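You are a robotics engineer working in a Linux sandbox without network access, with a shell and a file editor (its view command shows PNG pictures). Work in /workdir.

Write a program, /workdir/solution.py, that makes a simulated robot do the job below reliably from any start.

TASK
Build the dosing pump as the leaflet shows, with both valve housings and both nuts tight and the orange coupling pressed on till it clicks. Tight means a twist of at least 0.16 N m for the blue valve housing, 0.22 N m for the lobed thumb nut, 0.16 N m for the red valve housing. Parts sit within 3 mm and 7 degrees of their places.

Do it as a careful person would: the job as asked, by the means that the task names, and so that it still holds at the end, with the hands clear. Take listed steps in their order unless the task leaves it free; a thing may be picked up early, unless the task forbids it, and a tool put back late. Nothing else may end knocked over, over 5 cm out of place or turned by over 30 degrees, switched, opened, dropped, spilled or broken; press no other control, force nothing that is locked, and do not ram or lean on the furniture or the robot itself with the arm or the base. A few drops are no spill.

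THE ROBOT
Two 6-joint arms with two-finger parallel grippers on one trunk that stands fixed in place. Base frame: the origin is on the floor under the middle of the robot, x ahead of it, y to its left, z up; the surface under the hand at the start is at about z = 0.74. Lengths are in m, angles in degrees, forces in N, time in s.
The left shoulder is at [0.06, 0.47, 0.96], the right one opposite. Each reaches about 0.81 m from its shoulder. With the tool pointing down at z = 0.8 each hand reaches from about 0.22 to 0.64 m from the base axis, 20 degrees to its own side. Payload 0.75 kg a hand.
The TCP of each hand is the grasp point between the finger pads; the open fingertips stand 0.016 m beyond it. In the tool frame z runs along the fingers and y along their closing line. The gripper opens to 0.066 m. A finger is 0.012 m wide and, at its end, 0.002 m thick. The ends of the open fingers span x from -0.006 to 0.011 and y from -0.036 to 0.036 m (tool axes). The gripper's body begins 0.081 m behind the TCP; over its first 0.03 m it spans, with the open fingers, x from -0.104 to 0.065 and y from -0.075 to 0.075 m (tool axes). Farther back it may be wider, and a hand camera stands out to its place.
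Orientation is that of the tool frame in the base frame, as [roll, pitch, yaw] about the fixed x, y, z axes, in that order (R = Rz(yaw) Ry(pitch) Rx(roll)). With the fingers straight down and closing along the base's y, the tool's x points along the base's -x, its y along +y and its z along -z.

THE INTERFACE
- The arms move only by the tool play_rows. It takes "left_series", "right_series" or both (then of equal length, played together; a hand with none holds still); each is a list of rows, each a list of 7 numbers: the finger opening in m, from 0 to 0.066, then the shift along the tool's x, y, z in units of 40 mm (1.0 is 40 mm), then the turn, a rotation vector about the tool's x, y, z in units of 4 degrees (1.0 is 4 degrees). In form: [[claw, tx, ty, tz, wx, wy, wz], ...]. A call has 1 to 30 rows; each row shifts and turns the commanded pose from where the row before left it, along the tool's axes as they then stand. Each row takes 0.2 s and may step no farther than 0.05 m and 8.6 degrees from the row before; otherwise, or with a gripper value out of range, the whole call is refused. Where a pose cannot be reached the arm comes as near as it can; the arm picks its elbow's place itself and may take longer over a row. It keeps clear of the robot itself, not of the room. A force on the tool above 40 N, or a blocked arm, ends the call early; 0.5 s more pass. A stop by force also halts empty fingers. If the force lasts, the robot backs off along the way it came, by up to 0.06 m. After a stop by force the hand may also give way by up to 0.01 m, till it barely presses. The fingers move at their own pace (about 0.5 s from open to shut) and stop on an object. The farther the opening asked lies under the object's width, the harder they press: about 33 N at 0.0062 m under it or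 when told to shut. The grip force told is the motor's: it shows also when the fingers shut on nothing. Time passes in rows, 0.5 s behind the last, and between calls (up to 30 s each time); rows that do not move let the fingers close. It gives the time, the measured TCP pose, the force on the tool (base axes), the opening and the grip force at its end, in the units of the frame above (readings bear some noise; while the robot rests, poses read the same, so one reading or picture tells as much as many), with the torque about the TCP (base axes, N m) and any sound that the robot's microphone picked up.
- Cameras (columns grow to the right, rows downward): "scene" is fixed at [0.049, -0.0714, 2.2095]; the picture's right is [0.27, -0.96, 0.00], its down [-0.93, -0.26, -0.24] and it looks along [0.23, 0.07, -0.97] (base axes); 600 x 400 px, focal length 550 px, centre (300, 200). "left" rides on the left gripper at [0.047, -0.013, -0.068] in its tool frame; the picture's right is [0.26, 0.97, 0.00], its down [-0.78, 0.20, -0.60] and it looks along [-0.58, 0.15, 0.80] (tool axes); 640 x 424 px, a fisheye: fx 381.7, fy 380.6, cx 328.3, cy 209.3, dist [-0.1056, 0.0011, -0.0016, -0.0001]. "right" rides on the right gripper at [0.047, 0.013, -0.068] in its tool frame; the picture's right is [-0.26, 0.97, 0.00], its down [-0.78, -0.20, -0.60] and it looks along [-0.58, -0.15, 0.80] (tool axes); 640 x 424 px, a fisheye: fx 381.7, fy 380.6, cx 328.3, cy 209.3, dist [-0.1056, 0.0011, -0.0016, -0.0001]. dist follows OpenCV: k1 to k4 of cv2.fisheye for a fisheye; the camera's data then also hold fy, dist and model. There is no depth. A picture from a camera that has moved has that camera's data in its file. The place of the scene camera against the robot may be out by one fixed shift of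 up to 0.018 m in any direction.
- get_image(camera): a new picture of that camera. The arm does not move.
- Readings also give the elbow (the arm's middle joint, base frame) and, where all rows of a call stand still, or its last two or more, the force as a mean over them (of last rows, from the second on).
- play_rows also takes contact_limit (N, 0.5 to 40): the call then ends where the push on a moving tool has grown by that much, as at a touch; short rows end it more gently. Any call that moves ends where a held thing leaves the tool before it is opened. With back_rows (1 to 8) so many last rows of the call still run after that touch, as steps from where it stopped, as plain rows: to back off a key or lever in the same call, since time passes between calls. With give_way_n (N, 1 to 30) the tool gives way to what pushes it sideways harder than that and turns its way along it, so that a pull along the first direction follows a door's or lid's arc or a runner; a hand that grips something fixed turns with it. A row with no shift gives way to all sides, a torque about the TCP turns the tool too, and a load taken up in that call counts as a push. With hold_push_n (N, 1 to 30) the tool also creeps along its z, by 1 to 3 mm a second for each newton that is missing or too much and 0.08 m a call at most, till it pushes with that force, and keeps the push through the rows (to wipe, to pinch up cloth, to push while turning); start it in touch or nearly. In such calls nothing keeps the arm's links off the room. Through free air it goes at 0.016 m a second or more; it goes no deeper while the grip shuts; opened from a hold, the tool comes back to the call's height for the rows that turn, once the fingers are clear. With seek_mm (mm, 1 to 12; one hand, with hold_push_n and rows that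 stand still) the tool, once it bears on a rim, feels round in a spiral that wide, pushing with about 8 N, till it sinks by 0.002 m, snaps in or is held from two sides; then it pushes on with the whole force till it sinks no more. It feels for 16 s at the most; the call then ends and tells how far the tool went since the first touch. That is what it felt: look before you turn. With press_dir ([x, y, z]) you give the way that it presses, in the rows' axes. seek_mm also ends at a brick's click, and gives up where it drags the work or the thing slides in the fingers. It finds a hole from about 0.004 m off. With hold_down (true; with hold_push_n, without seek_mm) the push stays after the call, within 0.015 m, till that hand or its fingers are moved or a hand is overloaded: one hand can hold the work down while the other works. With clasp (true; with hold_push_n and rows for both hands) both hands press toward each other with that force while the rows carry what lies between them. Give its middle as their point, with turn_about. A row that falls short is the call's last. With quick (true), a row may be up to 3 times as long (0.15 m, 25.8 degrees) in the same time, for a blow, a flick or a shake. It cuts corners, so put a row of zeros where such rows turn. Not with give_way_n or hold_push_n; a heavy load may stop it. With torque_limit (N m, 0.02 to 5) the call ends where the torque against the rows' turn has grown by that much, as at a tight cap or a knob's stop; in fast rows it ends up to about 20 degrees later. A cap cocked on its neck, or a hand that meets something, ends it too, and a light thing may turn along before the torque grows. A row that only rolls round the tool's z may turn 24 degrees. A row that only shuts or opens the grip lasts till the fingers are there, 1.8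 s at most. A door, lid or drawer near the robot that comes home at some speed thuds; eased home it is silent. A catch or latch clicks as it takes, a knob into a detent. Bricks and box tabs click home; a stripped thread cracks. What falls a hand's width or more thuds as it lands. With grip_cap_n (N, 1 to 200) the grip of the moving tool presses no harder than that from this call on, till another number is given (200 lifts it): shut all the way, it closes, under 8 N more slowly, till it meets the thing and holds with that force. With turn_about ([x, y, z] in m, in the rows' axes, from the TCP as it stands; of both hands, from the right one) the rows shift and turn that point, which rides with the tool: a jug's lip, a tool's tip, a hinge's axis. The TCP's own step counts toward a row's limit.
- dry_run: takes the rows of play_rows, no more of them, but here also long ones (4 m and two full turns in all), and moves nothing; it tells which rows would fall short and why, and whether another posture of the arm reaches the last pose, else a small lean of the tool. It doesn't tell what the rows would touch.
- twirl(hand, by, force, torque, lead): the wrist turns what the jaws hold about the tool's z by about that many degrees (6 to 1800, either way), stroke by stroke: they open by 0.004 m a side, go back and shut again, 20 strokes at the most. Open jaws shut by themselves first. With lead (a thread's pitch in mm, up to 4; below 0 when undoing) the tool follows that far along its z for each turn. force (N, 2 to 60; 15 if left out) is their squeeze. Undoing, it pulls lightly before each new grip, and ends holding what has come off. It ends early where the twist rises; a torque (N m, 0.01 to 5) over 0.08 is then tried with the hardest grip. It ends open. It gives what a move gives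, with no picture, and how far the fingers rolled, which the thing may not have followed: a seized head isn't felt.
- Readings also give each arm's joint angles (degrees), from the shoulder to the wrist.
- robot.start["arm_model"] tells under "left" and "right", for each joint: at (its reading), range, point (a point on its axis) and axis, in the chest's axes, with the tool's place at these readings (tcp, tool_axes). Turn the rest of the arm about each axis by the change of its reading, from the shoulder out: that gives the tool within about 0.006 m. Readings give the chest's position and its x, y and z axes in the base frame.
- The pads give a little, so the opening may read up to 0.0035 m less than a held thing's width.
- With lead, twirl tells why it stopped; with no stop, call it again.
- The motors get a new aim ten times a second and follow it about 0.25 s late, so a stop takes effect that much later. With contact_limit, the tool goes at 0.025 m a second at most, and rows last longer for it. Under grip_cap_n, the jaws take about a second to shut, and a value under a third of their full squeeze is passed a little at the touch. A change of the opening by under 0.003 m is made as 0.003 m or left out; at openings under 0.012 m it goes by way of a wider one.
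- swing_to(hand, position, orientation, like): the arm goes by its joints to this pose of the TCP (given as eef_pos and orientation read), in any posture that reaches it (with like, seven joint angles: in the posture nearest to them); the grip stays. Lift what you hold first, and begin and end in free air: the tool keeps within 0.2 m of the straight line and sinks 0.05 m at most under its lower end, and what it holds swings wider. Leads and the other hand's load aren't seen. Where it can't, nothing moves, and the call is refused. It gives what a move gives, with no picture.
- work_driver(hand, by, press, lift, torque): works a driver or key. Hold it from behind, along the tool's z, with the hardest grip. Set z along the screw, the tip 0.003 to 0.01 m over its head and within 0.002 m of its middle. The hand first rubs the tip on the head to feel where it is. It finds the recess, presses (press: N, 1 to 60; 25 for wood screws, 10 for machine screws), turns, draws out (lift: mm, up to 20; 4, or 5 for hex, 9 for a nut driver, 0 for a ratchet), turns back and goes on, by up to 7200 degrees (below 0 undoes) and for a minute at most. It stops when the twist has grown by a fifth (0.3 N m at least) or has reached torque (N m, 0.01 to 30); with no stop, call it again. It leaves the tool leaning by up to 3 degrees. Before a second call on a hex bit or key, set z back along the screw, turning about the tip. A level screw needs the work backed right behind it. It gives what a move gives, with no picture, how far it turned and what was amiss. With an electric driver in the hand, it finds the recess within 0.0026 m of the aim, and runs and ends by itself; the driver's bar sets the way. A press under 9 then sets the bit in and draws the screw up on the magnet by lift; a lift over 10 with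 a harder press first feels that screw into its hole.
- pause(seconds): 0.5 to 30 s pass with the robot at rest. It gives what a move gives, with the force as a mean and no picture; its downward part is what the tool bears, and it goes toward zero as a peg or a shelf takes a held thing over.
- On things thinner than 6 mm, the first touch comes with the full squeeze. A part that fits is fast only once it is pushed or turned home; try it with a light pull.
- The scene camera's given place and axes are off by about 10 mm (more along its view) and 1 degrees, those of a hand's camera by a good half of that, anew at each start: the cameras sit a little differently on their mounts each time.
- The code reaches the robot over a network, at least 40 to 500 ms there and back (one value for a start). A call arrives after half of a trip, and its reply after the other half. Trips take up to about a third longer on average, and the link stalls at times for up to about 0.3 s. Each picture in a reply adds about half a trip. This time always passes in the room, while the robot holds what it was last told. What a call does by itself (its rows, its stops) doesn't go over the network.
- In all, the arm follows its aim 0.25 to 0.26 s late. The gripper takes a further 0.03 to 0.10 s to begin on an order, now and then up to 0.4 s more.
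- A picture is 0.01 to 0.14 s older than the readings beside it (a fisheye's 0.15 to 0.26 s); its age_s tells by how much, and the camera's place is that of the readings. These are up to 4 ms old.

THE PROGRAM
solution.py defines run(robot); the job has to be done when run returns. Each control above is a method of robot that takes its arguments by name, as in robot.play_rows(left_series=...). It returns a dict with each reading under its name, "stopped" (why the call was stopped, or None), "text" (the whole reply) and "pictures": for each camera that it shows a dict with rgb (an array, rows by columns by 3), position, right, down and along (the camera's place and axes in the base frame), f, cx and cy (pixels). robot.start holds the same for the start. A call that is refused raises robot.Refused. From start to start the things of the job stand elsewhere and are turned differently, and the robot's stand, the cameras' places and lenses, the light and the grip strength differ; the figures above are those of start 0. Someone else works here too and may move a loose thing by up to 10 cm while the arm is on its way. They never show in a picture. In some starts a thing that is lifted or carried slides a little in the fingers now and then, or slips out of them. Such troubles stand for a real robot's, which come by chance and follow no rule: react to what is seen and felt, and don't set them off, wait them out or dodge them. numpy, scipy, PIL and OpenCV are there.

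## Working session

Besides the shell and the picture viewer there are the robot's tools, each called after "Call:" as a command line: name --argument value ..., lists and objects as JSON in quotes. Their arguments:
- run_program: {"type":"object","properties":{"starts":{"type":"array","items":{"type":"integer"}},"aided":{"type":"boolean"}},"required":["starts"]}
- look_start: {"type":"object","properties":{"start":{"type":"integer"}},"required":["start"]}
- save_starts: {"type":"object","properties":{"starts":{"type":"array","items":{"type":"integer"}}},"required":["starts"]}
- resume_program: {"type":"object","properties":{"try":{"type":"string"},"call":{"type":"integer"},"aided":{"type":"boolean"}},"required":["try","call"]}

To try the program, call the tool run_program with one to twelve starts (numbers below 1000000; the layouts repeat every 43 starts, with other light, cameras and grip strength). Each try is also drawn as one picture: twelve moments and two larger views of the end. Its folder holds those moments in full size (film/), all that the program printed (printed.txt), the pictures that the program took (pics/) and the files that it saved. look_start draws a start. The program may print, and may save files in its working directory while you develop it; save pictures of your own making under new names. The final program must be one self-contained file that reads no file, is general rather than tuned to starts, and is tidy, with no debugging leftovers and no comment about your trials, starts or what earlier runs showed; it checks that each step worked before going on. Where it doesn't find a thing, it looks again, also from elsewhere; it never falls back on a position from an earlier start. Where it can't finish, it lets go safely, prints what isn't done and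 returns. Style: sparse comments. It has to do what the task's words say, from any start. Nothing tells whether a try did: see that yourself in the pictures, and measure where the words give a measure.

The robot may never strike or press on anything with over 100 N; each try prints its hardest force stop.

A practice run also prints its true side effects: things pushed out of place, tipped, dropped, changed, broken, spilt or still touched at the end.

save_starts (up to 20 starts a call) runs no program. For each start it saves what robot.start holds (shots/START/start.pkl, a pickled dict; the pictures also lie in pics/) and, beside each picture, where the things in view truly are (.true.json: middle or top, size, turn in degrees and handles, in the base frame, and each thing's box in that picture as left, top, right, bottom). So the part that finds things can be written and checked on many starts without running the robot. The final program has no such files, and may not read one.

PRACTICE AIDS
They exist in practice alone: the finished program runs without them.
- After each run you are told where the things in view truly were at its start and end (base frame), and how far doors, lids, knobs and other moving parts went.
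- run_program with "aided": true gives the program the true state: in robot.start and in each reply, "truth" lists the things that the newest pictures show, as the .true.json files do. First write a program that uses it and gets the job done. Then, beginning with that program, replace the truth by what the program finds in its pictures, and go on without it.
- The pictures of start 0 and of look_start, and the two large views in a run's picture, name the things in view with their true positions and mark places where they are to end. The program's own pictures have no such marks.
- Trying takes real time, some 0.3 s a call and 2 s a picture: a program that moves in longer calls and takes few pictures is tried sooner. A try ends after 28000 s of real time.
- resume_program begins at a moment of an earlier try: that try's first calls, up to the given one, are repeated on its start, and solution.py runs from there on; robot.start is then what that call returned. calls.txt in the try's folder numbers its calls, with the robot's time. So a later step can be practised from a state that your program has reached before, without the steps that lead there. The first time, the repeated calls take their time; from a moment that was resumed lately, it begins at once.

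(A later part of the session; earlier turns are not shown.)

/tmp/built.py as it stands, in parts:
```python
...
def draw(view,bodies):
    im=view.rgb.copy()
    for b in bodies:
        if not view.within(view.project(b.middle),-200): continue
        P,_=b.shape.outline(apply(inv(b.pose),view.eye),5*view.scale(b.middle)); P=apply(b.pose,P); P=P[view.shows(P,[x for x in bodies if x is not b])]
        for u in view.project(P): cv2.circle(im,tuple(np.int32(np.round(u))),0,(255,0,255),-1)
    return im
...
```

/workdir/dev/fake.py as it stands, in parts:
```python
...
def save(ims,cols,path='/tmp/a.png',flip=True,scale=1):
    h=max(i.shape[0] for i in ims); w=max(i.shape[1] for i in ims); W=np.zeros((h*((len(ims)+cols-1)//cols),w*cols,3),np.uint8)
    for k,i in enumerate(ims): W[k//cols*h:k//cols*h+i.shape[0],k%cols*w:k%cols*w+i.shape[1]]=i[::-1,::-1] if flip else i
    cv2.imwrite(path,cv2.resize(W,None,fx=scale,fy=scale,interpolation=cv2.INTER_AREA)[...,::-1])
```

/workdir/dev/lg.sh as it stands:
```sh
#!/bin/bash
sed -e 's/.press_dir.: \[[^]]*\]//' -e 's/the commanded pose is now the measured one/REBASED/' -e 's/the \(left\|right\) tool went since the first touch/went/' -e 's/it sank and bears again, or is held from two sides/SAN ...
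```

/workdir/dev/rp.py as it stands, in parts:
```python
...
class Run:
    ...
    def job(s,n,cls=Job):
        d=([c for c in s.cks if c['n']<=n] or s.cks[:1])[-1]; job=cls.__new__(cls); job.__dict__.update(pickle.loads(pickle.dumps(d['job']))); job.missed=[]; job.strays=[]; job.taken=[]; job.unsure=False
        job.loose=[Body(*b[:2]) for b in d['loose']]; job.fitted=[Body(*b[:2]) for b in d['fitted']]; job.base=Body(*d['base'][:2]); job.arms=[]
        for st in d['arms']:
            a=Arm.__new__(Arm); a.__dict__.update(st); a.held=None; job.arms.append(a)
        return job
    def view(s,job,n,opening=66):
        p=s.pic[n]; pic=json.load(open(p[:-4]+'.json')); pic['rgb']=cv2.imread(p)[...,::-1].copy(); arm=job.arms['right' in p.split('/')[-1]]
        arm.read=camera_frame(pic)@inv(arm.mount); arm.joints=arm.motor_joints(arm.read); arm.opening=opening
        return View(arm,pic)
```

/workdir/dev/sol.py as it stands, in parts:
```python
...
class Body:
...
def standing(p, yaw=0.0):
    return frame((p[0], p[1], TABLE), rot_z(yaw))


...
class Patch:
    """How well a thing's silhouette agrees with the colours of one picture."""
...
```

Call:
run_program --starts '[216,217,218,220,221,223,224,226,227,229,230,231]' --aided true

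```text
start 216: the program ran to its end; ended at 1336 s after 1062 calls; force stops 0; side effects: none; picture: runs/062_start216/film.png
truly, at the start (base frame, m): valve seat middle [0.372, 0.05, 0.75], turned 124.0 degrees; valve ball middle [0.414, 0.029, 0.748], turned -39.0 degrees; ball cage middle [0.606, 0.263, 0.751], turned 167.0 degrees; brass spacer middle [0.645, -0.379, 0.745], turned 78.0 degrees; valve seat middle [0.573, 0.216, 0.75], turned -41.0 degrees; valve ball middle [0.457, -0.149, 0.748], turned 124.0 degrees; ball cage middle [0.436, 0.394, 0.751], turned -157.0 degrees; brass spacer middle [0.738, -0.239, 0.745], turned 10.0 degrees; barrel seal middle [0.417, 0.178, 0.744], turned -96.0 degrees; pump barrel middle [0.501, 0.431, 0.777], turned -26.0 degrees; pump piston middle [0.395, -0.085, 0.805], turned 70.0 degrees; rod gland middle [0.56, -0.319, 0.757], turned 170.0 degrees; pump yoke middle [0.384, -0.293, 0.745], turned 83.0 degrees; stroke sleeve middle [0.639, 0.056, 0.751], turned 72.0 degrees; blue valve housing middle [0.636, 0.366, 0.765], turned 16.0 degrees; lobed thumb nut middle [0.475, -0.314, 0.752], turned -163.0 degrees
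truly, at the end (base frame, m): brass spacer middle [0.645, -0.379, 0.745], turned 78.0 degrees; brass spacer middle [0.738, -0.239, 0.745], turned 10.0 degrees; barrel seal middle [0.528, -0.001, 0.772], turned -158.0 degrees; pump barrel middle [0.504, 0.43, 0.777], turned -27.0 degrees; pump piston middle [0.395, -0.085, 0.805], turned 70.0 degrees; rod gland middle [0.56, -0.319, 0.757], turned 170.0 degrees; pump yoke middle [0.384, -0.293, 0.745], turned 83.0 degrees; stroke sleeve middle [0.528, 0.343, 0.751], turned -145.0 degrees; blue valve housing middle [0.53, 0.101, 0.794], turned -9.0 degrees; lobed thumb nut middle [0.475, -0.314, 0.752], turned -163.0 degrees; red valve housing middle [0.526, -0.103, 0.803], turned -64.0 degrees; lobed thumb nut middle [0.596, -0.174, 0.752], turned -29.0 degrees; rod coupling middle [0.429, 0.074, 0.752], turned 63.0 degrees
Done: seat.
Done: ball.
Done: cage.
Done: blue housing.
Done: red housing.
Done: seal.
Trouble: the arm was stopped on its way.
Trouble: no barrel is to be seen.
Stopped: no barrel is to be seen. Not done: barrel, piston, gland, yoke, spacer, nut, sleeve, coupling

start 217: the program ran to its end; ended at 2167 s after 1444 calls; force stops 0; side effects: none; picture: runs/062_start217/film.png
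truly, at the start (base frame, m): valve seat middle [0.538, 0.331, 0.75], turned 175.0 degrees; valve ball middle [0.391, 0.139, 0.748], turned -33.0 degrees; ball cage middle [0.24, 0.278, 0.751], turned 66.0 degrees; brass spacer middle [0.434, -0.212, 0.745], turned 47.0 degrees; valve seat middle [0.311, 0.288, 0.75], turned 179.0 degrees; valve ball middle [0.515, -0.033, 0.748], turned 49.0 degrees; ball cage middle [0.279, 0.183, 0.751], turned -10.0 degrees; brass spacer middle [0.55, -0.272, 0.745], turned -23.0 degrees; barrel seal middle [0.523, 0.104, 0.744], turned 59.0 degrees; pump barrel middle [0.432, 0.318, 0.777], turned -114.0 degrees; pump piston middle [0.479, 0.028, 0.805], turned -12.0 degrees; rod gland middle [0.542, -0.154, 0.757], turned -88.0 degrees; pump yoke middle [0.257, -0.471, 0.745], turned 132.0 degrees; stroke sleeve middle [0.285, -0.046, 0.751], turned -24.0 degrees; blue valve housing middle [0.405, 0.392, 0.765], turned 70.0 degrees; lobed thumb nut middle [0.246, -0.102, 0.752], turned -11.0 degrees
truly, at the end (base frame, m): brass spacer middle [0.378, 0.005, 0.874], turned 10.0 degrees; brass spacer middle [0.37, -0.09, 0.873], turned 16.0 degrees; barrel seal middle [0.373, -0.042, 0.772], turned 161.0 degrees; pump barrel middle [0.374, -0.042, 0.813], turned -178.0 degrees; pump piston middle [0.374, -0.042, 0.847], turned -38.0 degrees; rod gland middle [0.374, -0.042, 0.859], turned -70.0 degrees; pump yoke middle [0.374, -0.042, 0.863], turned -95.0 degrees; stroke sleeve middle [0.375, -0.042, 0.887], turned -20.0 degrees; blue valve housing middle [0.382, 0.06, 0.794], turned 49.0 degrees; lobed thumb nut middle [0.37, -0.09, 0.89], turned -92.0 degrees; red valve housing middle [0.365, -0.144, 0.803], turned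 -91.0 degrees; lobed thumb nut middle [0.378, 0.006, 0.892], turned 64.0 degrees; rod coupling middle [0.374, -0.042, 0.915], turned -28.0 degrees
Done: seat.
Done: ball.
Done: cage.
Done: blue housing.
Trouble: the red housing is no longer there.
Done: red housing.
Done: seal.
Done: barrel.
Done: piston.
Done: gland.
Done: yoke.
Done: spacer.
Trouble: the nut has slid in the fingers.
Done: nut.
Done: sleeve.
Done: coupling.
The pump is built.

start 218: the program ran to its end; ended at 2737 s after 1852 calls; force stops 2, the hardest at 49 N; side effects: none; picture: runs/062_start218/film.png
truly, at the start (base frame, m): valve seat middle [0.41, -0.147, 0.75], turned -5.0 degrees; valve ball middle [0.53, 0.316, 0.748], turned -144.0 degrees; ball cage middle [0.306, -0.108, 0.751], turned -105.0 degrees; brass spacer middle [0.297, -0.396, 0.745], turned -93.0 degrees; valve seat middle [0.409, 0.06, 0.75], turned 110.0 degrees; valve ball middle [0.575, 0.111, 0.748], turned 60.0 degrees; ball cage middle [0.405, 0.0, 0.751], turned 89.0 degrees; brass spacer middle [0.438, -0.409, 0.745], turned 22.0 degrees; barrel seal middle [0.391, 0.452, 0.744], turned 26.0 degrees; pump barrel middle [0.329, 0.35, 0.777], turned -34.0 degrees; pump piston middle [0.431, -0.255, 0.805], turned -79.0 degrees; rod gland middle [0.618, -0.029, 0.757], turned -43.0 degrees; pump yoke middle [0.476, -0.322, 0.745], turned 177.0 degrees; stroke sleeve middle [0.572, -0.39, 0.751], turned -121.0 degrees; blue valve housing middle [0.611, 0.267, 0.765], turned -78.0 degrees; lobed thumb nut middle [0.351, -0.015, 0.752], turned -141.0 degrees
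truly, at the end (base frame, m): brass spacer middle [0.479, -0.047, 0.874], turned -161.0 degrees; brass spacer middle [0.48, 0.048, 0.873], turned -60.0 degrees; barrel seal middle [0.481, 0.0, 0.772], turned -122.0 degrees; pump barrel middle [0.481, 0.0, 0.813], turned 78.0 degrees; pump piston middle [0.481, 0.0, 0.847], turned -69.0 degrees; rod gland middle [0.481, 0.0, 0.859], turned -19.0 degrees; pump yoke middle [0.48, 0.0, 0.863], turned 89.0 degrees; stroke sleeve middle [0.48, 0.0, 0.887], turned -68.0 degrees; blue valve housing middle [0.481, 0.102, 0.794], turned 154.0 degrees; lobed thumb nut middle [0.481, 0.048, 0.89], turned 69.0 degrees; red valve housing middle [0.48, -0.102, 0.803], turned -47.0 degrees; lobed thumb nut middle [0.48, -0.048, 0.891], turned -62.0 degrees; rod coupling middle [0.48, 0.0, 0.916], turned 96.0 degrees
Trouble: the seat is no longer there.
Done: seat.
Done: ball.
Done: cage.
Done: blue housing.
Done: red housing.
Done: seal.
Done: barrel.
Done: piston.
Done: gland.
Done: yoke.
Done: spacer.
Done: nut.
Done: sleeve.
Done: coupling.
The pump is built.

start 220: the program ran to its end; ended at 2311 s after 1637 calls; force stops 5, the hardest at 52 N; side effects: none; picture: runs/062_start220/film.png
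truly, at the start (base frame, m): valve seat middle [0.315, 0.058, 0.75], turned 108.0 degrees; valve ball middle [0.404, -0.158, 0.748], turned 51.0 degrees; ball cage middle [0.37, -0.046, 0.751], turned -91.0 degrees; brass spacer middle [0.609, -0.065, 0.745], turned -47.0 degrees; valve seat middle [0.398, 0.011, 0.75], turned 74.0 degrees; ball cage middle [0.342, 0.107, 0.751], turned -27.0 degrees; brass spacer middle [0.579, -0.113, 0.745], turned -118.0 degrees; barrel seal middle [0.532, 0.405, 0.744], turned -164.0 degrees; pump barrel middle [0.35, 0.288, 0.777], turned -132.0 degrees; pump piston middle [0.455, -0.398, 0.805], turned 14.0 degrees; rod gland middle [0.362, -0.502, 0.757], turned 166.0 degrees; pump yoke middle [0.329, -0.302, 0.745], turned -93.0 degrees; stroke sleeve middle [0.479, -0.477, 0.751], turned 147.0 degrees; blue valve housing middle [0.435, 0.275, 0.765], turned 180.0 degrees; lobed thumb nut middle [0.59, -0.368, 0.752], turned -90.0 degrees; red valve housing middle [0.585, 0.128, 0.761], turned -170.0 degrees
truly, at the end (base frame, m): brass spacer middle [0.47, -0.1, 0.874], turned 60.0 degrees; brass spacer middle [0.475, -0.004, 0.873], turned 166.0 degrees; barrel seal middle [0.472, -0.052, 0.772], turned -58.0 degrees; pump barrel middle [0.473, -0.052, 0.813], turned -85.0 degrees; pump piston middle [0.473, -0.052, 0.847], turned 43.0 degrees; rod gland middle [0.472, -0.052, 0.859], turned 139.0 degrees; pump yoke middle [0.472, -0.053, 0.863], turned 87.0 degrees; stroke sleeve middle [0.473, -0.052, 0.887], turned -179.0 degrees; blue valve housing middle [0.478, 0.05, 0.794], turned 161.0 degrees; lobed thumb nut middle [0.475, -0.004, 0.89], turned 147.0 degrees; red valve housing middle [0.467, -0.154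, 0.803], turned 129.0 degrees; lobed thumb nut middle [0.47, -0.1, 0.892], turned -106.0 degrees; rod coupling middle [0.473, -0.053, 0.916], turned 33.0 degrees
Done: seat.
Done: ball.
Done: cage.
Done: blue housing.
Done: red housing.
Done: seal.
Done: barrel.
Done: piston.
Done: gland.
Done: yoke.
Done: spacer.
Done: nut.
Done: sleeve.
Trouble: the coupling does not click.
Done: coupling.
The pump is built.

start 221: the program ran to its end; ended at 2305 s after 1539 calls; force stops 0; side effects: none; picture: runs/062_start221/film.png
truly, at the start (base frame, m): valve seat middle [0.641, 0.226, 0.75], turned 155.0 degrees; valve ball middle [0.548, 0.39, 0.748], turned 39.0 degrees; ball cage middle [0.628, 0.105, 0.751], turned -25.0 degrees; brass spacer middle [0.247, -0.407, 0.745], turned -46.0 degrees; valve seat middle [0.504, -0.116, 0.75], turned -2.0 degrees; valve ball middle [0.307, 0.242, 0.748], turned -5.0 degrees; ball cage middle [0.329, 0.12, 0.751], turned -44.0 degrees; brass spacer middle [0.472, -0.411, 0.745], turned 40.0 degrees; barrel seal middle [0.555, 0.247, 0.744], turned -40.0 degrees; pump barrel middle [0.422, 0.276, 0.777], turned -146.0 degrees; pump piston middle [0.272, -0.193, 0.805], turned -119.0 degrees; rod gland middle [0.518, -0.188, 0.757], turned -91.0 degrees; pump yoke middle [0.352, -0.32, 0.745], turned -59.0 degrees; stroke sleeve middle [0.524, -0.002, 0.751], turned -131.0 degrees; blue valve housing middle [0.457, 0.134, 0.765], turned -107.0 degrees; lobed thumb nut middle [0.579, -0.165, 0.752], turned -25.0 degrees
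truly, at the end (base frame, m): brass spacer middle [0.426, -0.1, 0.874], turned 93.0 degrees; barrel seal middle [0.427, -0.052, 0.772], turned -101.0 degrees; pump barrel middle [0.427, -0.051, 0.813], turned 137.0 degrees; pump piston middle [0.427, -0.051, 0.847], turned -128.0 degrees; rod gland middle [0.427, -0.051, 0.859], turned -46.0 degrees; pump yoke middle [0.427, -0.052, 0.863], turned 89.0 degrees; stroke sleeve middle [0.427, -0.051, 0.887], turned -50.0 degrees; blue valve housing middle [0.43, 0.05, 0.794], turned -107.0 degrees; lobed thumb nut middle [0.429, -0.004, 0.89], turned -114.0 degrees; red valve housing middle [0.425, -0.154, 0.803], turned 143.0 degrees; lobed thumb nut middle [0.427, -0.1, 0.891], turned -121.0 degrees; rod coupling middle [0.427, -0.051, 0.914], turned 116.0 degrees
Done: seat.
Done: ball.
Done: cage.
Done: blue housing.
Trouble: the fingers did not get round the red housing.
Done: red housing.
Done: seal.
Done: barrel.
Done: piston.
Done: gland.
Done: yoke.
Trouble: the arm was stopped on its way.
Done: spacer.
Trouble: the nut is no longer there.
Done: nut.
Done: sleeve.
Done: coupling.
The pump is built.

start 223: the program ran to its end; ended at 2430 s after 1557 calls; force stops 0; side effects: none; picture: runs/062_start223/film.png
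truly, at the start (base frame, m): valve seat middle [0.346, 0.186, 0.75], turned 133.0 degrees; valve ball middle [0.419, 0.109, 0.748], turned 97.0 degrees; ball cage middle [0.709, 0.269, 0.751], turned -106.0 degrees; brass spacer middle [0.443, -0.422, 0.745], turned 43.0 degrees; valve seat middle [0.633, 0.378, 0.75], turned 2.0 degrees; valve ball middle [0.49, 0.371, 0.748], turned 58.0 degrees; ball cage middle [0.404, 0.361, 0.751], turned 39.0 degrees; brass spacer middle [0.543, 0.097, 0.745], turned 83.0 degrees; barrel seal middle [0.522, 0.205, 0.744], turned 165.0 degrees; pump barrel middle [0.491, 0.477, 0.777], turned 176.0 degrees; pump piston middle [0.423, -0.517, 0.805], turned 88.0 degrees; rod gland middle [0.527, -0.431, 0.757], turned -129.0 degrees; pump yoke middle [0.388, -0.215, 0.745], turned -45.0 degrees; stroke sleeve middle [0.313, -0.454, 0.751], turned -139.0 degrees; blue valve housing middle [0.308, 0.284, 0.765], turned -139.0 degrees; lobed thumb nut middle [0.589, -0.352, 0.752], turned -72.0 degrees
truly, at the end (base frame, m): brass spacer middle [0.466, -0.057, 0.874], turned 121.0 degrees; brass spacer middle [0.47, 0.039, 0.873], turned -114.0 degrees; barrel seal middle [0.468, -0.009, 0.772], turned -60.0 degrees; pump barrel middle [0.468, -0.009, 0.813], turned 74.0 degrees; pump piston middle [0.468, -0.009, 0.847], turned 151.0 degrees; rod gland middle [0.468, -0.009, 0.859], turned -61.0 degrees; pump yoke middle [0.468, -0.009, 0.863], turned 88.0 degrees; stroke sleeve middle [0.469, -0.009, 0.887], turned 16.0 degrees; blue valve housing middle [0.472, 0.093, 0.794], turned -153.0 degrees; lobed thumb nut middle [0.466, -0.057, 0.891], turned 120.0 degrees; red valve housing middle [0.465, -0.111, 0.803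], turned 4.0 degrees; lobed thumb nut middle [0.47, 0.039, 0.891], turned -95.0 degrees; rod coupling middle [0.468, -0.009, 0.915], turned 163.0 degrees
Trouble: the base is not where it was.
Done: seat.
Done: ball.
Done: cage.
Done: blue housing.
Done: red housing.
Done: seal.
Done: barrel.
Done: piston.
Trouble: the gland is not in the fingers.
Done: gland.
Done: yoke.
Trouble: the spacer has slid in the fingers.
Done: spacer.
Done: nut.
Done: sleeve.
Done: coupling.
The pump is built.

start 224: the program ran to its end; ended at 2236 s after 1522 calls; force stops 1, the hardest at 40 N; side effects: none; picture: runs/062_start224/film.png
truly, at the start (base frame, m): valve seat middle [0.576, -0.118, 0.75], turned -5.0 degrees; valve ball middle [0.567, 0.053, 0.748], turned 109.0 degrees; ball cage middle [0.545, -0.068, 0.751], turned -149.0 degrees; brass spacer middle [0.377, -0.336, 0.745], turned 144.0 degrees; valve seat middle [0.652, 0.169, 0.75], turned 138.0 degrees; valve ball middle [0.385, 0.054, 0.748], turned -37.0 degrees; ball cage middle [0.585, -0.198, 0.751], turned 165.0 degrees; brass spacer middle [0.504, -0.564, 0.745], turned 154.0 degrees; barrel seal middle [0.329, -0.168, 0.744], turned 74.0 degrees; pump barrel middle [0.534, 0.24, 0.777], turned -40.0 degrees; pump piston middle [0.333, -0.474, 0.805], turned 122.0 degrees; rod gland middle [0.645, -0.421, 0.757], turned 154.0 degrees; pump yoke middle [0.486, -0.422, 0.745], turned 19.0 degrees; stroke sleeve middle [0.329, -0.263, 0.751], turned -123.0 degrees; blue valve housing middle [0.468, 0.123, 0.765], turned -92.0 degrees; lobed thumb nut middle [0.721, -0.476, 0.752], turned 118.0 degrees
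truly, at the end (base frame, m): brass spacer middle [0.475, -0.25, 0.873], turned 168.0 degrees; brass spacer middle [0.471, -0.154, 0.874], turned 156.0 degrees; barrel seal middle [0.472, -0.202, 0.772], turned -65.0 degrees; pump barrel middle [0.472, -0.202, 0.813], turned -46.0 degrees; pump piston middle [0.472, -0.202, 0.847], turned 158.0 degrees; rod gland middle [0.472, -0.202, 0.859], turned 157.0 degrees; pump yoke middle [0.473, -0.201, 0.863], turned 93.0 degrees; stroke sleeve middle [0.473, -0.202, 0.887], turned -69.0 degrees; blue valve housing middle [0.468, -0.1, 0.794], turned -169.0 degrees; lobed thumb nut middle [0.474, -0.25, 0.89], turned 16.0 degrees; red valve housing middle [0.477, -0.304, 0.803], turned -35.0 degrees; lobed thumb nut middle [0.47, -0.154, 0.892], turned -57.0 degrees; rod coupling middle [0.472, -0.201, 0.916], turned 88.0 degrees
Done: seat.
Done: ball.
Done: cage.
Done: blue housing.
Done: red housing.
Done: seal.
Done: barrel.
Done: piston.
Done: gland.
Done: yoke.
Trouble: the spacer is no longer there.
Done: spacer.
Done: nut.
Done: sleeve.
Done: coupling.
The pump is built.

start 226: the program ran to its end; ended at 2271 s after 1430 calls; force stops 0; side effects: none; picture: runs/062_start226/film.png
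truly, at the start (base frame, m): valve seat middle [0.339, 0.026, 0.75], turned 86.0 degrees; valve ball middle [0.439, 0.392, 0.748], turned -36.0 degrees; ball cage middle [0.492, 0.318, 0.751], turned -147.0 degrees; brass spacer middle [0.507, -0.022, 0.745], turned -55.0 degrees; valve seat middle [0.282, 0.136, 0.75], turned -147.0 degrees; valve ball middle [0.445, 0.228, 0.748], turned -156.0 degrees; ball cage middle [0.31, 0.233, 0.751], turned -62.0 degrees; brass spacer middle [0.537, 0.127, 0.745], turned 47.0 degrees; barrel seal middle [0.549, 0.541, 0.744], turned 107.0 degrees; pump barrel middle [0.342, 0.1, 0.777], turned -169.0 degrees; pump piston middle [0.531, -0.239, 0.805], turned 103.0 degrees; rod gland middle [0.281, -0.027, 0.757], turned 25.0 degrees; pump yoke middle [0.326, -0.254, 0.745], turned -171.0 degrees; stroke sleeve middle [0.335, -0.14, 0.751], turned 31.0 degrees; blue valve housing middle [0.52, 0.418, 0.765], turned 97.0 degrees; lobed thumb nut middle [0.347, -0.364, 0.752], turned -31.0 degrees
truly, at the end (base frame, m): brass spacer middle [0.409, 0.013, 0.874], turned -85.0 degrees; brass spacer middle [0.413, 0.109, 0.873], turned 128.0 degrees; barrel seal middle [0.411, 0.06, 0.772], turned 0.0 degrees; pump barrel middle [0.411, 0.061, 0.813], turned 153.0 degrees; pump piston middle [0.411, 0.061, 0.847], turned 144.0 degrees; rod gland middle [0.411, 0.061, 0.859], turned 47.0 degrees; pump yoke middle [0.411, 0.061, 0.863], turned 88.0 degrees; stroke sleeve middle [0.411, 0.061, 0.887], turned 8.0 degrees; blue valve housing middle [0.414, 0.163, 0.794], turned 63.0 degrees; lobed thumb nut middle [0.409, 0.013, 0.891], turned -92.0 degrees; red valve housing middle [0.408, -0.041, 0.803], turned -44.0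 degrees; lobed thumb nut middle [0.412, 0.109, 0.89], turned -83.0 degrees; rod coupling middle [0.411, 0.061, 0.915], turned 165.0 degrees; ball rest middle [0.395, 0.275, 0.744], turned -90.0 degrees
Trouble: the seat is no longer there.
Done: seat.
Done: ball.
Done: cage.
Done: blue housing.
Done: red housing.
Done: seal.
Done: barrel.
Done: piston.
Done: gland.
Done: yoke.
Done: spacer.
Done: nut.
Done: sleeve.
Done: coupling.
The pump is built.

start 227: the program ran to its end; ended at 2395 s after 1317 calls; force stops 1, the hardest at 40 N; side effects: none; picture: runs/062_start227/film.png
truly, at the start (base frame, m): valve seat middle [0.585, 0.198, 0.75], turned 71.0 degrees; valve ball middle [0.331, -0.01, 0.748], turned 57.0 degrees; ball cage middle [0.311, 0.194, 0.751], turned -74.0 degrees; brass spacer middle [0.624, -0.377, 0.745], turned -126.0 degrees; valve seat middle [0.333, 0.148, 0.75], turned -17.0 degrees; valve ball middle [0.583, 0.154, 0.748], turned -160.0 degrees; ball cage middle [0.234, -0.021, 0.751], turned -180.0 degrees; brass spacer middle [0.556, -0.096, 0.745], turned 143.0 degrees; barrel seal middle [0.507, 0.032, 0.744], turned -111.0 degrees; pump barrel middle [0.604, 0.048, 0.777], turned 5.0 degrees; pump piston middle [0.269, -0.402, 0.805], turned -45.0 degrees; rod gland middle [0.429, -0.316, 0.757], turned -161.0 degrees; pump yoke middle [0.32, -0.141, 0.745], turned -100.0 degrees; stroke sleeve middle [0.234, -0.233, 0.751], turned -96.0 degrees; blue valve housing middle [0.537, 0.336, 0.765], turned 78.0 degrees; lobed thumb nut middle [0.512, -0.383, 0.752], turned 69.0 degrees
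truly, at the end (base frame, m): brass spacer middle [0.423, -0.15, 0.874], turned 93.0 degrees; barrel seal middle [0.422, -0.102, 0.772], turned -28.0 degrees; pump barrel middle [0.422, -0.102, 0.813], turned -41.0 degrees; pump piston middle [0.422, -0.102, 0.847], turned -19.0 degrees; pump yoke middle [0.422, -0.102, 0.863], turned -90.0 degrees; stroke sleeve middle [0.422, -0.102, 0.887], turned -8.0 degrees; blue valve housing middle [0.422, 0.0, 0.794], turned 77.0 degrees; lobed thumb nut middle [0.423, -0.15, 0.891], turned -51.0 degrees; red valve housing middle [0.423, -0.204, 0.803], turned 120.0 degrees; lobed thumb nut middle [0.422, -0.054, 0.89], turned 82.0 degrees; rod coupling middle [0.422, -0.102, 0.914], turned -72.0 degrees
Done: seat.
Done: ball.
Done: cage.
Done: blue housing.
Done: red housing.
Done: seal.
Done: barrel.
Done: piston.
Done: gland.
Done: yoke.
Done: spacer.
Done: nut.
Done: sleeve.
Done: coupling.
The pump is built.

start 229: the program ran to its end; ended at 2977 s after 1792 calls; force stops 2, the hardest at 43 N; side effects: none; picture: runs/062_start229/film.png
truly, at the start (base frame, m): valve seat middle [0.368, 0.028, 0.75], turned -32.0 degrees; valve ball middle [0.605, -0.017, 0.748], turned 136.0 degrees; ball cage middle [0.302, -0.086, 0.751], turned 35.0 degrees; brass spacer middle [0.544, -0.151, 0.745], turned -35.0 degrees; valve seat middle [0.523, 0.333, 0.75], turned 45.0 degrees; valve ball middle [0.359, 0.155, 0.748], turned -83.0 degrees; ball cage middle [0.575, 0.085, 0.751], turned 159.0 degrees; brass spacer middle [0.701, -0.298, 0.745], turned -31.0 degrees; barrel seal middle [0.361, 0.226, 0.744], turned -122.0 degrees; pump barrel middle [0.458, 0.296, 0.777], turned 139.0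 degrees; pump piston middle [0.493, -0.304, 0.805], turned -35.0 degrees; rod gland middle [0.416, -0.493, 0.757], turned -57.0 degrees; pump yoke middle [0.379, -0.294, 0.745], turned -112.0 degrees; stroke sleeve middle [0.492, -0.367, 0.751], turned -47.0 degrees; blue valve housing middle [0.646, 0.165, 0.765], turned -101.0 degrees; lobed thumb nut middle [0.409, -0.165, 0.752], turned -79.0 degrees
truly, at the end (base frame, m): brass spacer middle [0.478, -0.002, 0.873], turned -60.0 degrees; brass spacer middle [0.475, -0.098, 0.874], turned -178.0 degrees; barrel seal middle [0.477, -0.05, 0.772], turned 141.0 degrees; pump barrel middle [0.477, -0.05, 0.813], turned -172.0 degrees; pump piston middle [0.477, -0.05, 0.847], turned 0.0 degrees; rod gland middle [0.477, -0.05, 0.859], turned -76.0 degrees; pump yoke middle [0.476, -0.05, 0.863], turned -92.0 degrees; stroke sleeve middle [0.477, -0.05, 0.887], turned 22.0 degrees; blue valve housing middle [0.479, 0.052, 0.794], turned -103.0 degrees; lobed thumb nut middle [0.478, -0.002, 0.89], turned 170.0 degrees; red valve housing middle [0.474, -0.152, 0.803], turned 129.0 degrees; lobed thumb nut middle [0.475, -0.098, 0.892], turned 17.0 degrees; rod coupling middle [0.476, -0.051, 0.915], turned -101.0 degrees
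Done: seat.
Done: ball.
Done: cage.
Done: blue housing.
Done: red housing.
Done: seal.
Done: barrel.
Done: piston.
Done: gland.
Done: yoke.
Done: spacer.
Trouble: the nut is no longer there.
Done: nut.
Done: sleeve.
Done: coupling.
The pump is built.

start 230: the program ran to its end; ended at 2157 s after 1456 calls; force stops 1, the hardest at 40 N; side effects: none; picture: runs/062_start230/film.png
truly, at the start (base frame, m): valve seat middle [0.275, 0.245, 0.75], turned 142.0 degrees; valve ball middle [0.453, 0.128, 0.748], turned 17.0 degrees; ball cage middle [0.356, 0.274, 0.751], turned -175.0 degrees; brass spacer middle [0.318, -0.478, 0.745], turned 150.0 degrees; valve seat middle [0.6, 0.034, 0.75], turned -102.0 degrees; valve ball middle [0.483, -0.2, 0.748], turned -90.0 degrees; ball cage middle [0.345, 0.335, 0.751], turned -158.0 degrees; brass spacer middle [0.412, -0.251, 0.745], turned 5.0 degrees; barrel seal middle [0.556, 0.179, 0.744], turned -131.0 degrees; pump barrel middle [0.61, 0.364, 0.777], turned -93.0 degrees; pump piston middle [0.324, -0.317, 0.805], turned -179.0 degrees; rod gland middle [0.576, -0.383, 0.757], turned 75.0 degrees; pump yoke middle [0.272, -0.199, 0.745], turned -105.0 degrees; stroke sleeve middle [0.348, -0.396, 0.751], turned -123.0 degrees; blue valve housing middle [0.328, 0.08, 0.765], turned -94.0 degrees; lobed thumb nut middle [0.311, -0.081, 0.752], turned -96.0 degrees
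truly, at the end (base frame, m): brass spacer middle [0.427, -0.004, 0.873], turned -19.0 degrees; barrel seal middle [0.426, -0.053, 0.772], turned -58.0 degrees; pump barrel middle [0.426, -0.052, 0.813], turned -129.0 degrees; pump piston middle [0.426, -0.052, 0.847], turned -157.0 degrees; rod gland middle [0.426, -0.052, 0.859], turned 109.0 degrees; pump yoke middle [0.426, -0.052, 0.863], turned 89.0 degrees; blue valve housing middle [0.429, 0.05, 0.794], turned -73.0 degrees; lobed thumb nut middle [0.427, -0.004, 0.891], turned 155.0 degrees; red valve housing middle [0.424, -0.154, 0.803], turned -26.0 degrees; lobed thumb nut middle [0.425, -0.1, 0.891], turned -100.0 degrees; rod coupling middle [0.425, -0.052, 0.915], turned 112.0 degrees
Done: seat.
Done: ball.
Done: cage.
Done: blue housing.
Done: red housing.
Done: seal.
Trouble: a place is out of reach.
Done: barrel.
Done: piston.
Done: gland.
Done: yoke.
Done: spacer.
Done: nut.
Done: sleeve.
Done: coupling.
The pump is built.

start 231: the program ran to its end; ended at 2447 s after 1335 calls; force stops 0; side effects: none; picture: runs/062_start231/film.png
truly, at the start (base frame, m): valve seat middle [0.247, 0.068, 0.75], turned -54.0 degrees; valve ball middle [0.311, -0.039, 0.748], turned 22.0 degrees; ball cage middle [0.312, -0.152, 0.751], turned 72.0 degrees; brass spacer middle [0.244, -0.074, 0.745], turned -143.0 degrees; valve seat middle [0.605, 0.208, 0.75], turned 64.0 degrees; valve ball middle [0.304, 0.285, 0.748], turned 139.0 degrees; ball cage middle [0.518, 0.149, 0.751], turned 104.0 degrees; brass spacer middle [0.476, -0.396, 0.745], turned -101.0 degrees; barrel seal middle [0.519, -0.009, 0.744], turned -32.0 degrees; pump barrel middle [0.487, 0.28,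 0.777], turned 106.0 degrees; pump piston middle [0.27, -0.626, 0.805], turned 124.0 degrees; rod gland middle [0.412, -0.356, 0.757], turned -138.0 degrees; pump yoke middle [0.328, -0.371, 0.745], turned 93.0 degrees; stroke sleeve middle [0.253, -0.202, 0.751], turned 149.0 degrees; blue valve housing middle [0.303, 0.195, 0.765], turned 163.0 degrees; lobed thumb nut middle [0.606, -0.144, 0.752], turned -75.0 degrees
truly, at the end (base frame, m): brass spacer middle [0.428, -0.103, 0.874], turned -117.0 degrees; brass spacer middle [0.427, -0.199, 0.873], turned -90.0 degrees; barrel seal middle [0.427, -0.151, 0.772], turned 34.0 degrees; pump barrel middle [0.427, -0.151, 0.813], turned -61.0 degrees; pump piston middle [0.428, -0.151, 0.847], turned -164.0 degrees; rod gland middle [0.427, -0.151, 0.859], turned -129.0 degrees; pump yoke middle [0.427, -0.151, 0.863], turned 89.0 degrees; stroke sleeve middle [0.427, -0.151, 0.887], turned 177.0 degrees; blue valve housing middle [0.428, -0.049, 0.794], turned 78.0 degrees; lobed thumb nut middle [0.427, -0.199, 0.89], turned 157.0 degrees; red valve housing middle [0.426, -0.253, 0.803], turned 4.0 degrees; lobed thumb nut middle [0.428, -0.103, 0.891], turned -159.0 degrees; rod coupling middle [0.428, -0.151, 0.915], turned -23.0 degrees
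Trouble: the seat is no longer there.
Done: seat.
Done: ball.
Done: cage.
Done: blue housing.
Done: red housing.
Done: seal.
Done: barrel.
Done: piston.
Done: gland.
Done: yoke.
Done: spacer.
Done: nut.
Done: sleeve.
Done: coupling.
The pump is built.
```

```bash
cd /workdir; dev/lg.sh 062_start216 200 | grep -A60 "CHECKPOINT seal"; ls runs/062_start216/o_0[6-9]*
```

```text
 743 CHECKPOINT seal t 964.3 clock 03:19:15 cpu 91
 748   base support 0.81 n 1194 [ 0.2  0.6 -1.2] z 0.5 yaw -0.7
 748   gauge seal support 0.66 [-0.5 -0.5  0.3] z 28.3 own 0.58
 748 MOVE barrel left cost 7.9 at [491. 437. 777.] to [521.   5. 776.]
 753   look barrel support 0.82 patch 0.34 [ 0.3 -0.5] tilt 28 [ -15.   31.   90.   23.   71. -124.]
 758   approach 6 [ 0.9  0.4  2.  -0.  -0.1  0. ] [-3.9  1.5  1.7]
 760   shut 41.6 16.3 [0.4 1.2] [ 1.2 -0.5 11. ]
 763   hold 42.1 n 292 support 0.13 [-0.1  0.2  0.5] [-0.  -0.4  0. ] est lean 0.5 foot [493.3 437.4 767.8]
 763   short 0
 765     >> {} stop1: the held thing left the tool; REBASED
 766 TROUBLE the arm was stopped on its way
 776   base support 0.82 n 1190 [ 0.2 -0.5  0. ] z 0.5 yaw -0.7
 776   gauge seal support 0.69 [-0.5 -0.5  0.2] z 28.2 own 0.58
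 779   found barrel 1 [510. 434. 762.] score 0.57 False
 782   found barrel 2 [508. 435. 762.] score 0.33 False
 791   ways 90/2 0.11 0.28; 90/-177 0.09 0.27; 90/-108 0.08 0.27; 90/69 0.12 0.22; 90/93 0.11 0.22;
 794   found barrel 3 [494. 436. 777.] score 0.66 True
 797   found barrel 4 [495. 436. 777.] score 0.68 True
 800   found barrel 5 [495. 436. 777.] score 0.68 True
 803   found barrel 6 [495. 436. 777.] score 0.72 True
 806   found barrel 7 [495. 436. 777.] score 0.67 True
 809   found barrel 8 [495. 436. 777.] score 0.67 True
 812   found barrel 9 [495. 436. 777.] score 0.67 True
 815   found barrel 10 [495. 436. 777.] score 0.67 True
 818   found barrel 11 [495. 436. 777.] score 0.67 True
 821   found barrel 12 [495. 436. 777.] score 0.68 True
 824   found barrel 13 [495. 436. 777.] score 0.68 True
 830   found barrel 14 [495. 436. 777.] score 0.68 True
 833   found barrel 15 [495. 436. 777.] score 0.68 True
 836   found barrel 16 [495. 436. 777.] score 0.68 True
 839   found barrel 17 [495. 436. 777.] score 0.68 True
 842   found barrel 18 [495. 436. 777.] score 0.68 True
 845   found barrel 19 [495. 436. 777.] score 0.68 True
 848   found barrel 20 [495. 436. 777.] score 0.68 True
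 851   found barrel 21 [495. 436. 777.] score 0.68 True
 854   found barrel 22 [495. 436. 777.] score 0.68 True
 857   found barrel 23 [495. 436. 777.] score 0.68 True
 862   found barrel 24 [495. 436. 777.] score 0.68 True
 865   found barrel 25 [495. 436. 777.] score 0.70 True
 868   found barrel 26 [495. 436. 777.] score 0.71 True
 871   found barrel 27 [494. 436. 777.] score 0.66 True
 874   found barrel 28 [494. 436. 777.] score 0.67 True
 877   found barrel 29 [494. 436. 777.] score 0.67 True
 880   found barrel 30 [494. 436. 777.] score 0.67 True
 883   found barrel 31 [494. 436. 777.] score 0.67 True
 886   found barrel 32 [494. 436. 777.] score 0.68 True
 889   found barrel 33 [494. 436. 777.] score 0.68 True
 894   found barrel 34 [494. 436. 777.] score 0.68 True
 897   found barrel 35 [494. 436. 777.] score 0.68 True
 900   found barrel 36 [494. 436. 777.] score 0.68 True
 903   found barrel 37 [494. 436. 777.] score 0.68 True
 906   found barrel 38 [494. 436. 777.] score 0.68 True
 909   found barrel 39 [494. 436. 777.] score 0.68 True
 912   found barrel 40 [494. 436. 777.] score 0.68 True
 915   found barrel 41 [494. 436. 777.] score 0.68 True
 918   found barrel 42 [494. 436. 777.] score 0.68 True
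 921   found barrel 43 [494. 436. 777.] score 0.68 True
 929   found barrel 2 [498. 440. 777.] score 0.73 True
 932   found barrel 3 [498. 440. 777.] score 0.73 True
 935   found barrel 4 [496. 437. 777.] score 0.80 True
 938   found barrel 5 [496. 437. 777.] score 0.80 True
runs/062_start216/o_0607_tw.jpg
runs/062_start216/o_0618_tw.jpg
runs/062_start216/o_0626_tw.jpg
runs/062_start216/o_0634_tw.jpg
runs/062_start216/o_0648_tw.jpg
runs/062_start216/o_0655_tw.jpg
runs/062_start216/o_0664_tw.jpg
runs/062_start216/o_0672_tw.jpg
runs/062_start216/o_0680_tw.jpg
runs/062_start216/o_0689_tw.jpg
runs/062_start216/o_0695_tw.jpg
runs/062_start216/o_0704_tw.jpg
runs/062_start216/o_0713_done.jpg
runs/062_start216/o_0726_shut.jpg
runs/062_start216/o_0732_base.jpg
runs/062_start216/o_0743_done.jpg
runs/062_start216/o_0748_done.jpg
runs/062_start216/o_0760_shut.jpg
runs/062_start216/o_0763_slid.jpg
runs/062_start216/o_0776_done.jpg
runs/062_start216/o_0779_for.jpg
runs/062_start216/o_0782_for.jpg
runs/062_start216/o_0794_for.jpg
runs/062_start216/o_0797_for.jpg
runs/062_start216/o_0800_for.jpg
runs/062_start216/o_0803_for.jpg
runs/062_start216/o_0806_for.jpg
runs/062_start216/o_0809_for.jpg
runs/062_start216/o_0812_for.jpg
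runs/062_start216/o_0815_for.jpg
runs/062_start216/o_0818_for.jpg
runs/062_start216/o_0821_for.jpg
runs/062_start216/o_0824_for.jpg
runs/062_start216/o_0830_for.jpg
runs/062_start216/o_0833_for.jpg
runs/062_start216/o_0836_for.jpg
runs/062_start216/o_0839_for.jpg
runs/062_start216/o_0842_for.jpg
runs/062_start216/o_0845_for.jpg
runs/062_start216/o_0848_for.jpg
runs/062_start216/o_0851_for.jpg
runs/062_start216/o_0854_for.jpg
runs/062_start216/o_0857_for.jpg
runs/062_start216/o_0862_for.jpg
runs/062_start216/o_0865_for.jpg
runs/062_start216/o_0868_for.jpg
runs/062_start216/o_0871_for.jpg
runs/062_start216/o_0874_for.jpg
runs/062_start216/o_0877_for.jpg
runs/062_start216/o_0880_for.jpg
runs/062_start216/o_0883_for.jpg
runs/062_start216/o_0886_for.jpg
runs/062_start216/o_0889_for.jpg
runs/062_start216/o_0894_for.jpg
runs/062_start216/o_0897_for.jpg
runs/062_start216/o_0900_for.jpg
runs/062_start216/o_0903_for.jpg
runs/062_start216/o_0906_for.jpg
runs/062_start216/o_0909_for.jpg
runs/062_start216/o_0912_for.jpg
runs/062_start216/o_0915_for.jpg
runs/062_start216/o_0918_for.jpg
runs/062_start216/o_0921_for.jpg
runs/062_start216/o_0926_for.jpg
runs/062_start216/o_0929_for.jpg
runs/062_start216/o_0932_for.jpg
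runs/062_start216/o_0935_for.jpg
runs/062_start216/o_0938_for.jpg
runs/062_start216/o_0941_for.jpg
runs/062_start216/o_0944_for.jpg
runs/062_start216/o_0947_for.jpg
runs/062_start216/o_0950_for.jpg
runs/062_start216/o_0953_for.jpg
runs/062_start216/o_0956_for.jpg
runs/062_start216/o_0959_for.jpg
runs/062_start216/o_0962_for.jpg
runs/062_start216/o_0967_for.jpg
runs/062_start216/o_0970_for.jpg
runs/062_start216/o_0973_for.jpg
runs/062_start216/o_0976_for.jpg
runs/062_start216/o_0979_for.jpg
runs/062_start216/o_0982_for.jpg
runs/062_start216/o_0985_for.jpg
runs/062_start216/o_0988_for.jpg
runs/062_start216/o_0991_for.jpg
runs/062_start216/o_0994_for.jpg
runs/062_start216/o_0999_for.jpg
```

```bash
cd /workdir; for r in 221 230 223 220; do echo == $r; dev/lg.sh 062_start$r 180 | grep -B7 -A5 -E "TROUBLE (the fingers did|a place|the base|the coupling)"; done; for r in 218 229 224 227 230 220; do echo == $r; dev/lg.sh 062_start$r 180 | grep -B1 -E "passed its limit"; done
```

```text
== 221
 467   gauge blue support 0.76 [-0.3  0.3  0.9] z 29.9 own 0.98
 467   TRUTH seat [  3. 104.] z33 t0; cage [  3. 104.] z50 t0; seat [   3. -100.] z33 t0; ball [   3. -100.] z46 t16; cage [  3. -99.] z50 t0; blue [  3. 104.] z29 t0;
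 467 CHECKPOINT blue t 709.5 clock 03:13:35 cpu 72
 467 RELAY red left cost 19.2 at [318. 419. 761.] to [278.  60. 740.] lean 0
 472   look red support 0.77 patch 0.69 [ 0.4 -1.6] tilt -26 [-31.   5. 145.  47.  37.  84.]
 475     >> {} left hand out of reach, approached as far as the arm can: row 1 (row 1: the arm would meet the robot's body; short by 0.003 m and 0.0 degrees)
 475   approach 3 [ 0.9  0.6 -8.   0.5 -0.5 -0.3] [-0.1 -0.6  2. ]
 475 TROUBLE the fingers did not get round the red housing
 476 RELAY red left cost 20.4 at [318. 418. 761.] to [278.  60. 740.] lean 0
 479   look red support 0.96 patch 0.93 [-0.2  0.9] tilt 41 [ -39.    7.  150.   72.   43. -126.]
 484   approach 6 [-0.4  0.3 -0.2  0.3 -0.3  0.2] [-1.7  1.6  2.5]
 486   shut 40.8 22.7 [-0.3 -0.9] [4.9 0.4 8.5]
 489   hold 40.8 n 381 support 0.82 [-0. -0. -0.] [ 0.  -0.1  0. ] est lean 89.8 foot [347.4 432.6 788.8]
== 230
 668   hold 41.6 n 306 support 0.86 [-7.3  0.5  0.8] [-0.4 -7.1  0.1] est lean 7.1 foot [433.3 -48.9 779.5]
 669   press off [  1.5 -11.1   3.1] tilt [-7.5 -3.4  0.4] F [ 1.3 -1.5  4.1] t 978.0
 670     >> {'hold_push_n': 4, , 'seek_mm': 3} went: [-0.0004, 0.0108, -0.0013]
 670   seek off [ 0.7 -1.5  1.9] tilt [-8.1 -3.2 -0.9] F [-2.5 -2.8  5. ] t 991.9
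 671   hold 41.6 n 306 support 0.78 [-4.4 -0.8 -1.2] [ 0.6 -3.4 -0.1] est lean 11.9 foot [435.  -46.3 780.9]
 676   hold 41.6 n 306 support 0.74 [-0.7 -0.1  0.1] [ 0.1 -0.7 -0. ] est lean 12.0 foot [436.8 -44.8 795. ]
 676   base support 0.59 n 351 [  0.1 -12.1   0.2] z 0.4 yaw -0.4
 677 TROUBLE a place is out of reach
 681   hold 41.6 n 306 support 0.87 [-0.2 -0.   0.1] [ 0.1 -0.2 -0. ] est lean 0.6 foot [318.3  67.1 766.1]
 681   bare 1.00 of 63
 685   approach 5 [-0.  -0.1 -0.1  0.2  0.2  0. ] [-2.8  4.2  1.6]
 686   touch off [ 0.1 -0.   1.1] tilt [-0.2 -0.2 -0.1] F [-1.8  5.   3.5] t 1010.2
 694   base support 0.79 n 1181 [0.1 4.  1.1] z 1.5 yaw -1.0
== 223
  49   base support 0.74 n 836 [-0.6  0.   1.4] z 1.4 yaw -0.3
  54   approach 6 [ 0.1  0.   2.2  0.3  0.1 -0.1] [-4.  -6.5  2.2]
  60     >> {} stop1: the held thing left the tool; REBASED
  60 DRAG boss [-18.  -8.   4.] right 0.0 [-31.   -5.6  -1.1] [-1.9 -1.9  0.4]
  65   base support 0.29 n 458 [-1.3 -2.  -1.5] z -0.1 yaw -0.7
  70   base support 0.29 n 662 [ 8.9 -0.8 -0.7] z 0.7 yaw 2.0
  73   base support 0.26 n 588 [-6.9 -1.1 -0.6] z 0.8 yaw 0.7
  73 TROUBLE the base is not where it was
  76   found base 1 [478.  -8. 815.] score 0.85 False
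  76 MOVE seat left cost 3.8 at [641. 377. 750.] to [479.  94. 773.]
  82   look seat support 0.70 patch 0.91 [-0.4 -0. ] tilt 22 [-8. 44. 75. -3. 41.  2.]
  88   approach 7 [-0.7  0.2  0.4 -0.   0.1 -0. ] [-5.   0.9  3.5]
  90   shut 23.0 22.1 [0.3 1.1] [ 5.7  0.5 13.7]
== 220
1602   click 16 [-1.7  0.3 -1. ] [-0.5  0.  20. ] [-0.06  3.42  2.04 -0.02  0.27 -0.32]
1603   click 20 [-1.8  0.5 -1.1] [ 2.2  4.6 23. ] [ 0.01  3.41  2.05 -0.11  0.29 -0.27]
1604   click 24 [-2.   0.7 -1.1] [ 0.5 -1.1 21. ] [ 0.24  3.56  1.99 -0.04  0.09 -0.07]
1605     >> {} stop5: the force on the tool passed its limit at 45 N (the readings are from after the stop); REBASED
1605   click 50 [-1.2  0.  -1.4] [-2.6 -2.5 -1.2] [ 0.  0.  0. -0.  0. -0.]
1610   base support 0.69 n 450 [-0.  -0.2  0. ] z -0.0 yaw -3.2
1610   gauge coupling support 0.55 [-0.1 -0.2 -2.3] z 163.7 own 0.58
1610 TROUBLE the coupling does not click
1610   click right [48.  14.4]
1613   base support 0.71 n 480 [ 0.4 -0.2 -0. ] z -0.0 yaw -3.1
1623   approach 10 [-0.5  1.5  2.7 -0.1  0.3  0.3] [4.2 2.9 2.1]
1624   click 5 [-0.4 -0.2 -0.4] [-7.3 -8.3  0.8] [-0.03  1.33  0.8   0.17 -0.34 -0.17]
1625   click 8 [-0.9 -0.7 -0.8] [ 4.4  5.  13.9] [-0.13  2.37  1.95  0.17 -0.28 -0.17]
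== 218
1824   click 34 [-4.3 -3.7 -2.8] [-1.2 -2.6 30.2] [-0.18  5.55  1.94  0.31  0.95 -0.06]
1825     >> {} stop3: the force on the tool passed its limit at 49 N (the readings are from after the stop); REBASED
--
1843   click 28 [-3.2  0.7 -3. ] [ 0.2 -0.1 21. ] [ 0.15  4.12  0.9  -0.19  0.41  0.08]
1844     >> {} heard: snap | stop6: the force on the tool passed its limit at 43 N (the readings are from after the stop); REBASED
== 229
1760   click 31 [-3.5  0.1 -1.8] [-3.8 -4.2 21.6] [-0.05  4.72  1.46 -0.18  0.54 -0.22]
1761     >> {} stop5: the force on the tool passed its limit at 43 N (the readings are from after the stop); REBASED
--
1782   click 28 [-0.2 -0.1 -1.1] [ 2.1  3.1 31.2] [ 0.14  5.57  1.56  0.19  0.07 -0.2 ]
1783     >> {} heard: snap | stop5: the force on the tool passed its limit at 43 N (the readings are from after the stop); REBASED
== 224
1494   click 34 [-2.5  1.4 -3.1] [-1.9 -1.1 30.8] [-0.    4.66  1.66  0.08 -0.16  0.1 ]
1495     >> {} stop4: the force on the tool passed its limit at 40 N (the readings are from after the stop); REBASED
== 227
 989   at off [ 0.1 -1.   5.3] tilt [-0.   0.3 -0.1] F [-2.5 -3.8  0.8] t 1789.2
 990     >> {'hold_push_n': 3, } stop5: the force on the tool passed its limit at 40 N (the readings are from after the stop); REBASED
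== 230
1427   click 34 [-3.  -1.4 -3.2] [-3.1 -3.2 27.4] [-0.17  4.27  1.85 -0.01 -0.01  0.14]
1428     >> {} stop4: the force on the tool passed its limit at 40 N (the readings are from after the stop); REBASED
== 220
1085   at off [-1.3 -0.2  5.1] tilt [-0.4  0.4  0.3] F [11.3  9.8  1.5] t 1542.4
1086     >> {'hold_push_n': 3, } stop5: the force on the tool passed its limit at 40 N (the readings are from after the stop); REBASED
--
1539   click 37 [-2.8 -0.7 -1.8] [ 1.3  1.2 36.2] [0.01 5.56 1.98 0.06 0.64 0.16]
1540     >> {} stop3: the force on the tool passed its limit at 45 N (the readings are from after the stop); REBASED
--
1563   click 24 [-0.9 -0.6 -0.5] [-5.3 -5.7 19.5] [ 0.09  4.06  1.68  0.16  0.45 -0.13]
1564     >> {} stop5: the force on the tool passed its limit at 40 N (the readings are from after the stop); REBASED
--
1583   click 28 [-1.4 -1.8 -1.4] [-1.6 -2.5 22.4] [-0.11  4.17  1.95  0.06 -0.51 -0.02]
1584     >> {} stop4: the force on the tool passed its limit at 52 N (the readings are from after the stop); REBASED
--
1604   click 24 [-2.   0.7 -1.1] [ 0.5 -1.1 21. ] [ 0.24  3.56  1.99 -0.04  0.09 -0.07]
1605     >> {} stop5: the force on the tool passed its limit at 45 N (the readings are from after the stop); REBASED
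```

```bash
cd /workdir/dev; cat ../src/*.py > sol.py; cat > t_w.py <<'E'
from rp import *
r=Run('062_start216'); job=r.job(790)
ns=[n for n in sorted(r.pic) if 760<=n<=797]; print(ns)
b=Body('barrel',standing((494.5,436)))
ims=[draw(r.view(job,n),[b]) for n in ns if n not in (776,)]
save(ims[:9],3,scale=0.8)
for n in ns:
    v=r.view(job,n); p=Patch(v,b); print(n,'%.2f %.2f %.2f own %.2f'%(p.score,p.share,p.clear,p.own), v.eye.round())
E
python3 t_w.py
```

```text
[760, 763, 776, 779, 782, 785, 788, 791, 794, 797]
760 -0.29 0.93 0.65 own 0.16 [514. 364. 849.]
763 0.02 0.81 0.88 own 0.25 [515. 364. 877.]
776 0.00 0.00 0.00 own 0.00 [424. -12. 863.]
779 0.80 1.00 0.99 own 0.92 [ 377.  433. 1023.]
782 0.35 1.00 1.00 own 0.45 [ 439.  337. 1027.]
785 0.47 0.97 0.96 own 0.64 [469. 422. 933.]
788 0.68 1.00 0.96 own 0.83 [424. 422. 947.]
791 0.38 1.00 0.99 own 0.46 [467. 378. 952.]
794 0.87 1.00 0.96 own 0.99 [ 434.  532. 1026.]
797 0.80 1.00 0.96 own 0.95 [ 219.  383. 1053.]
```

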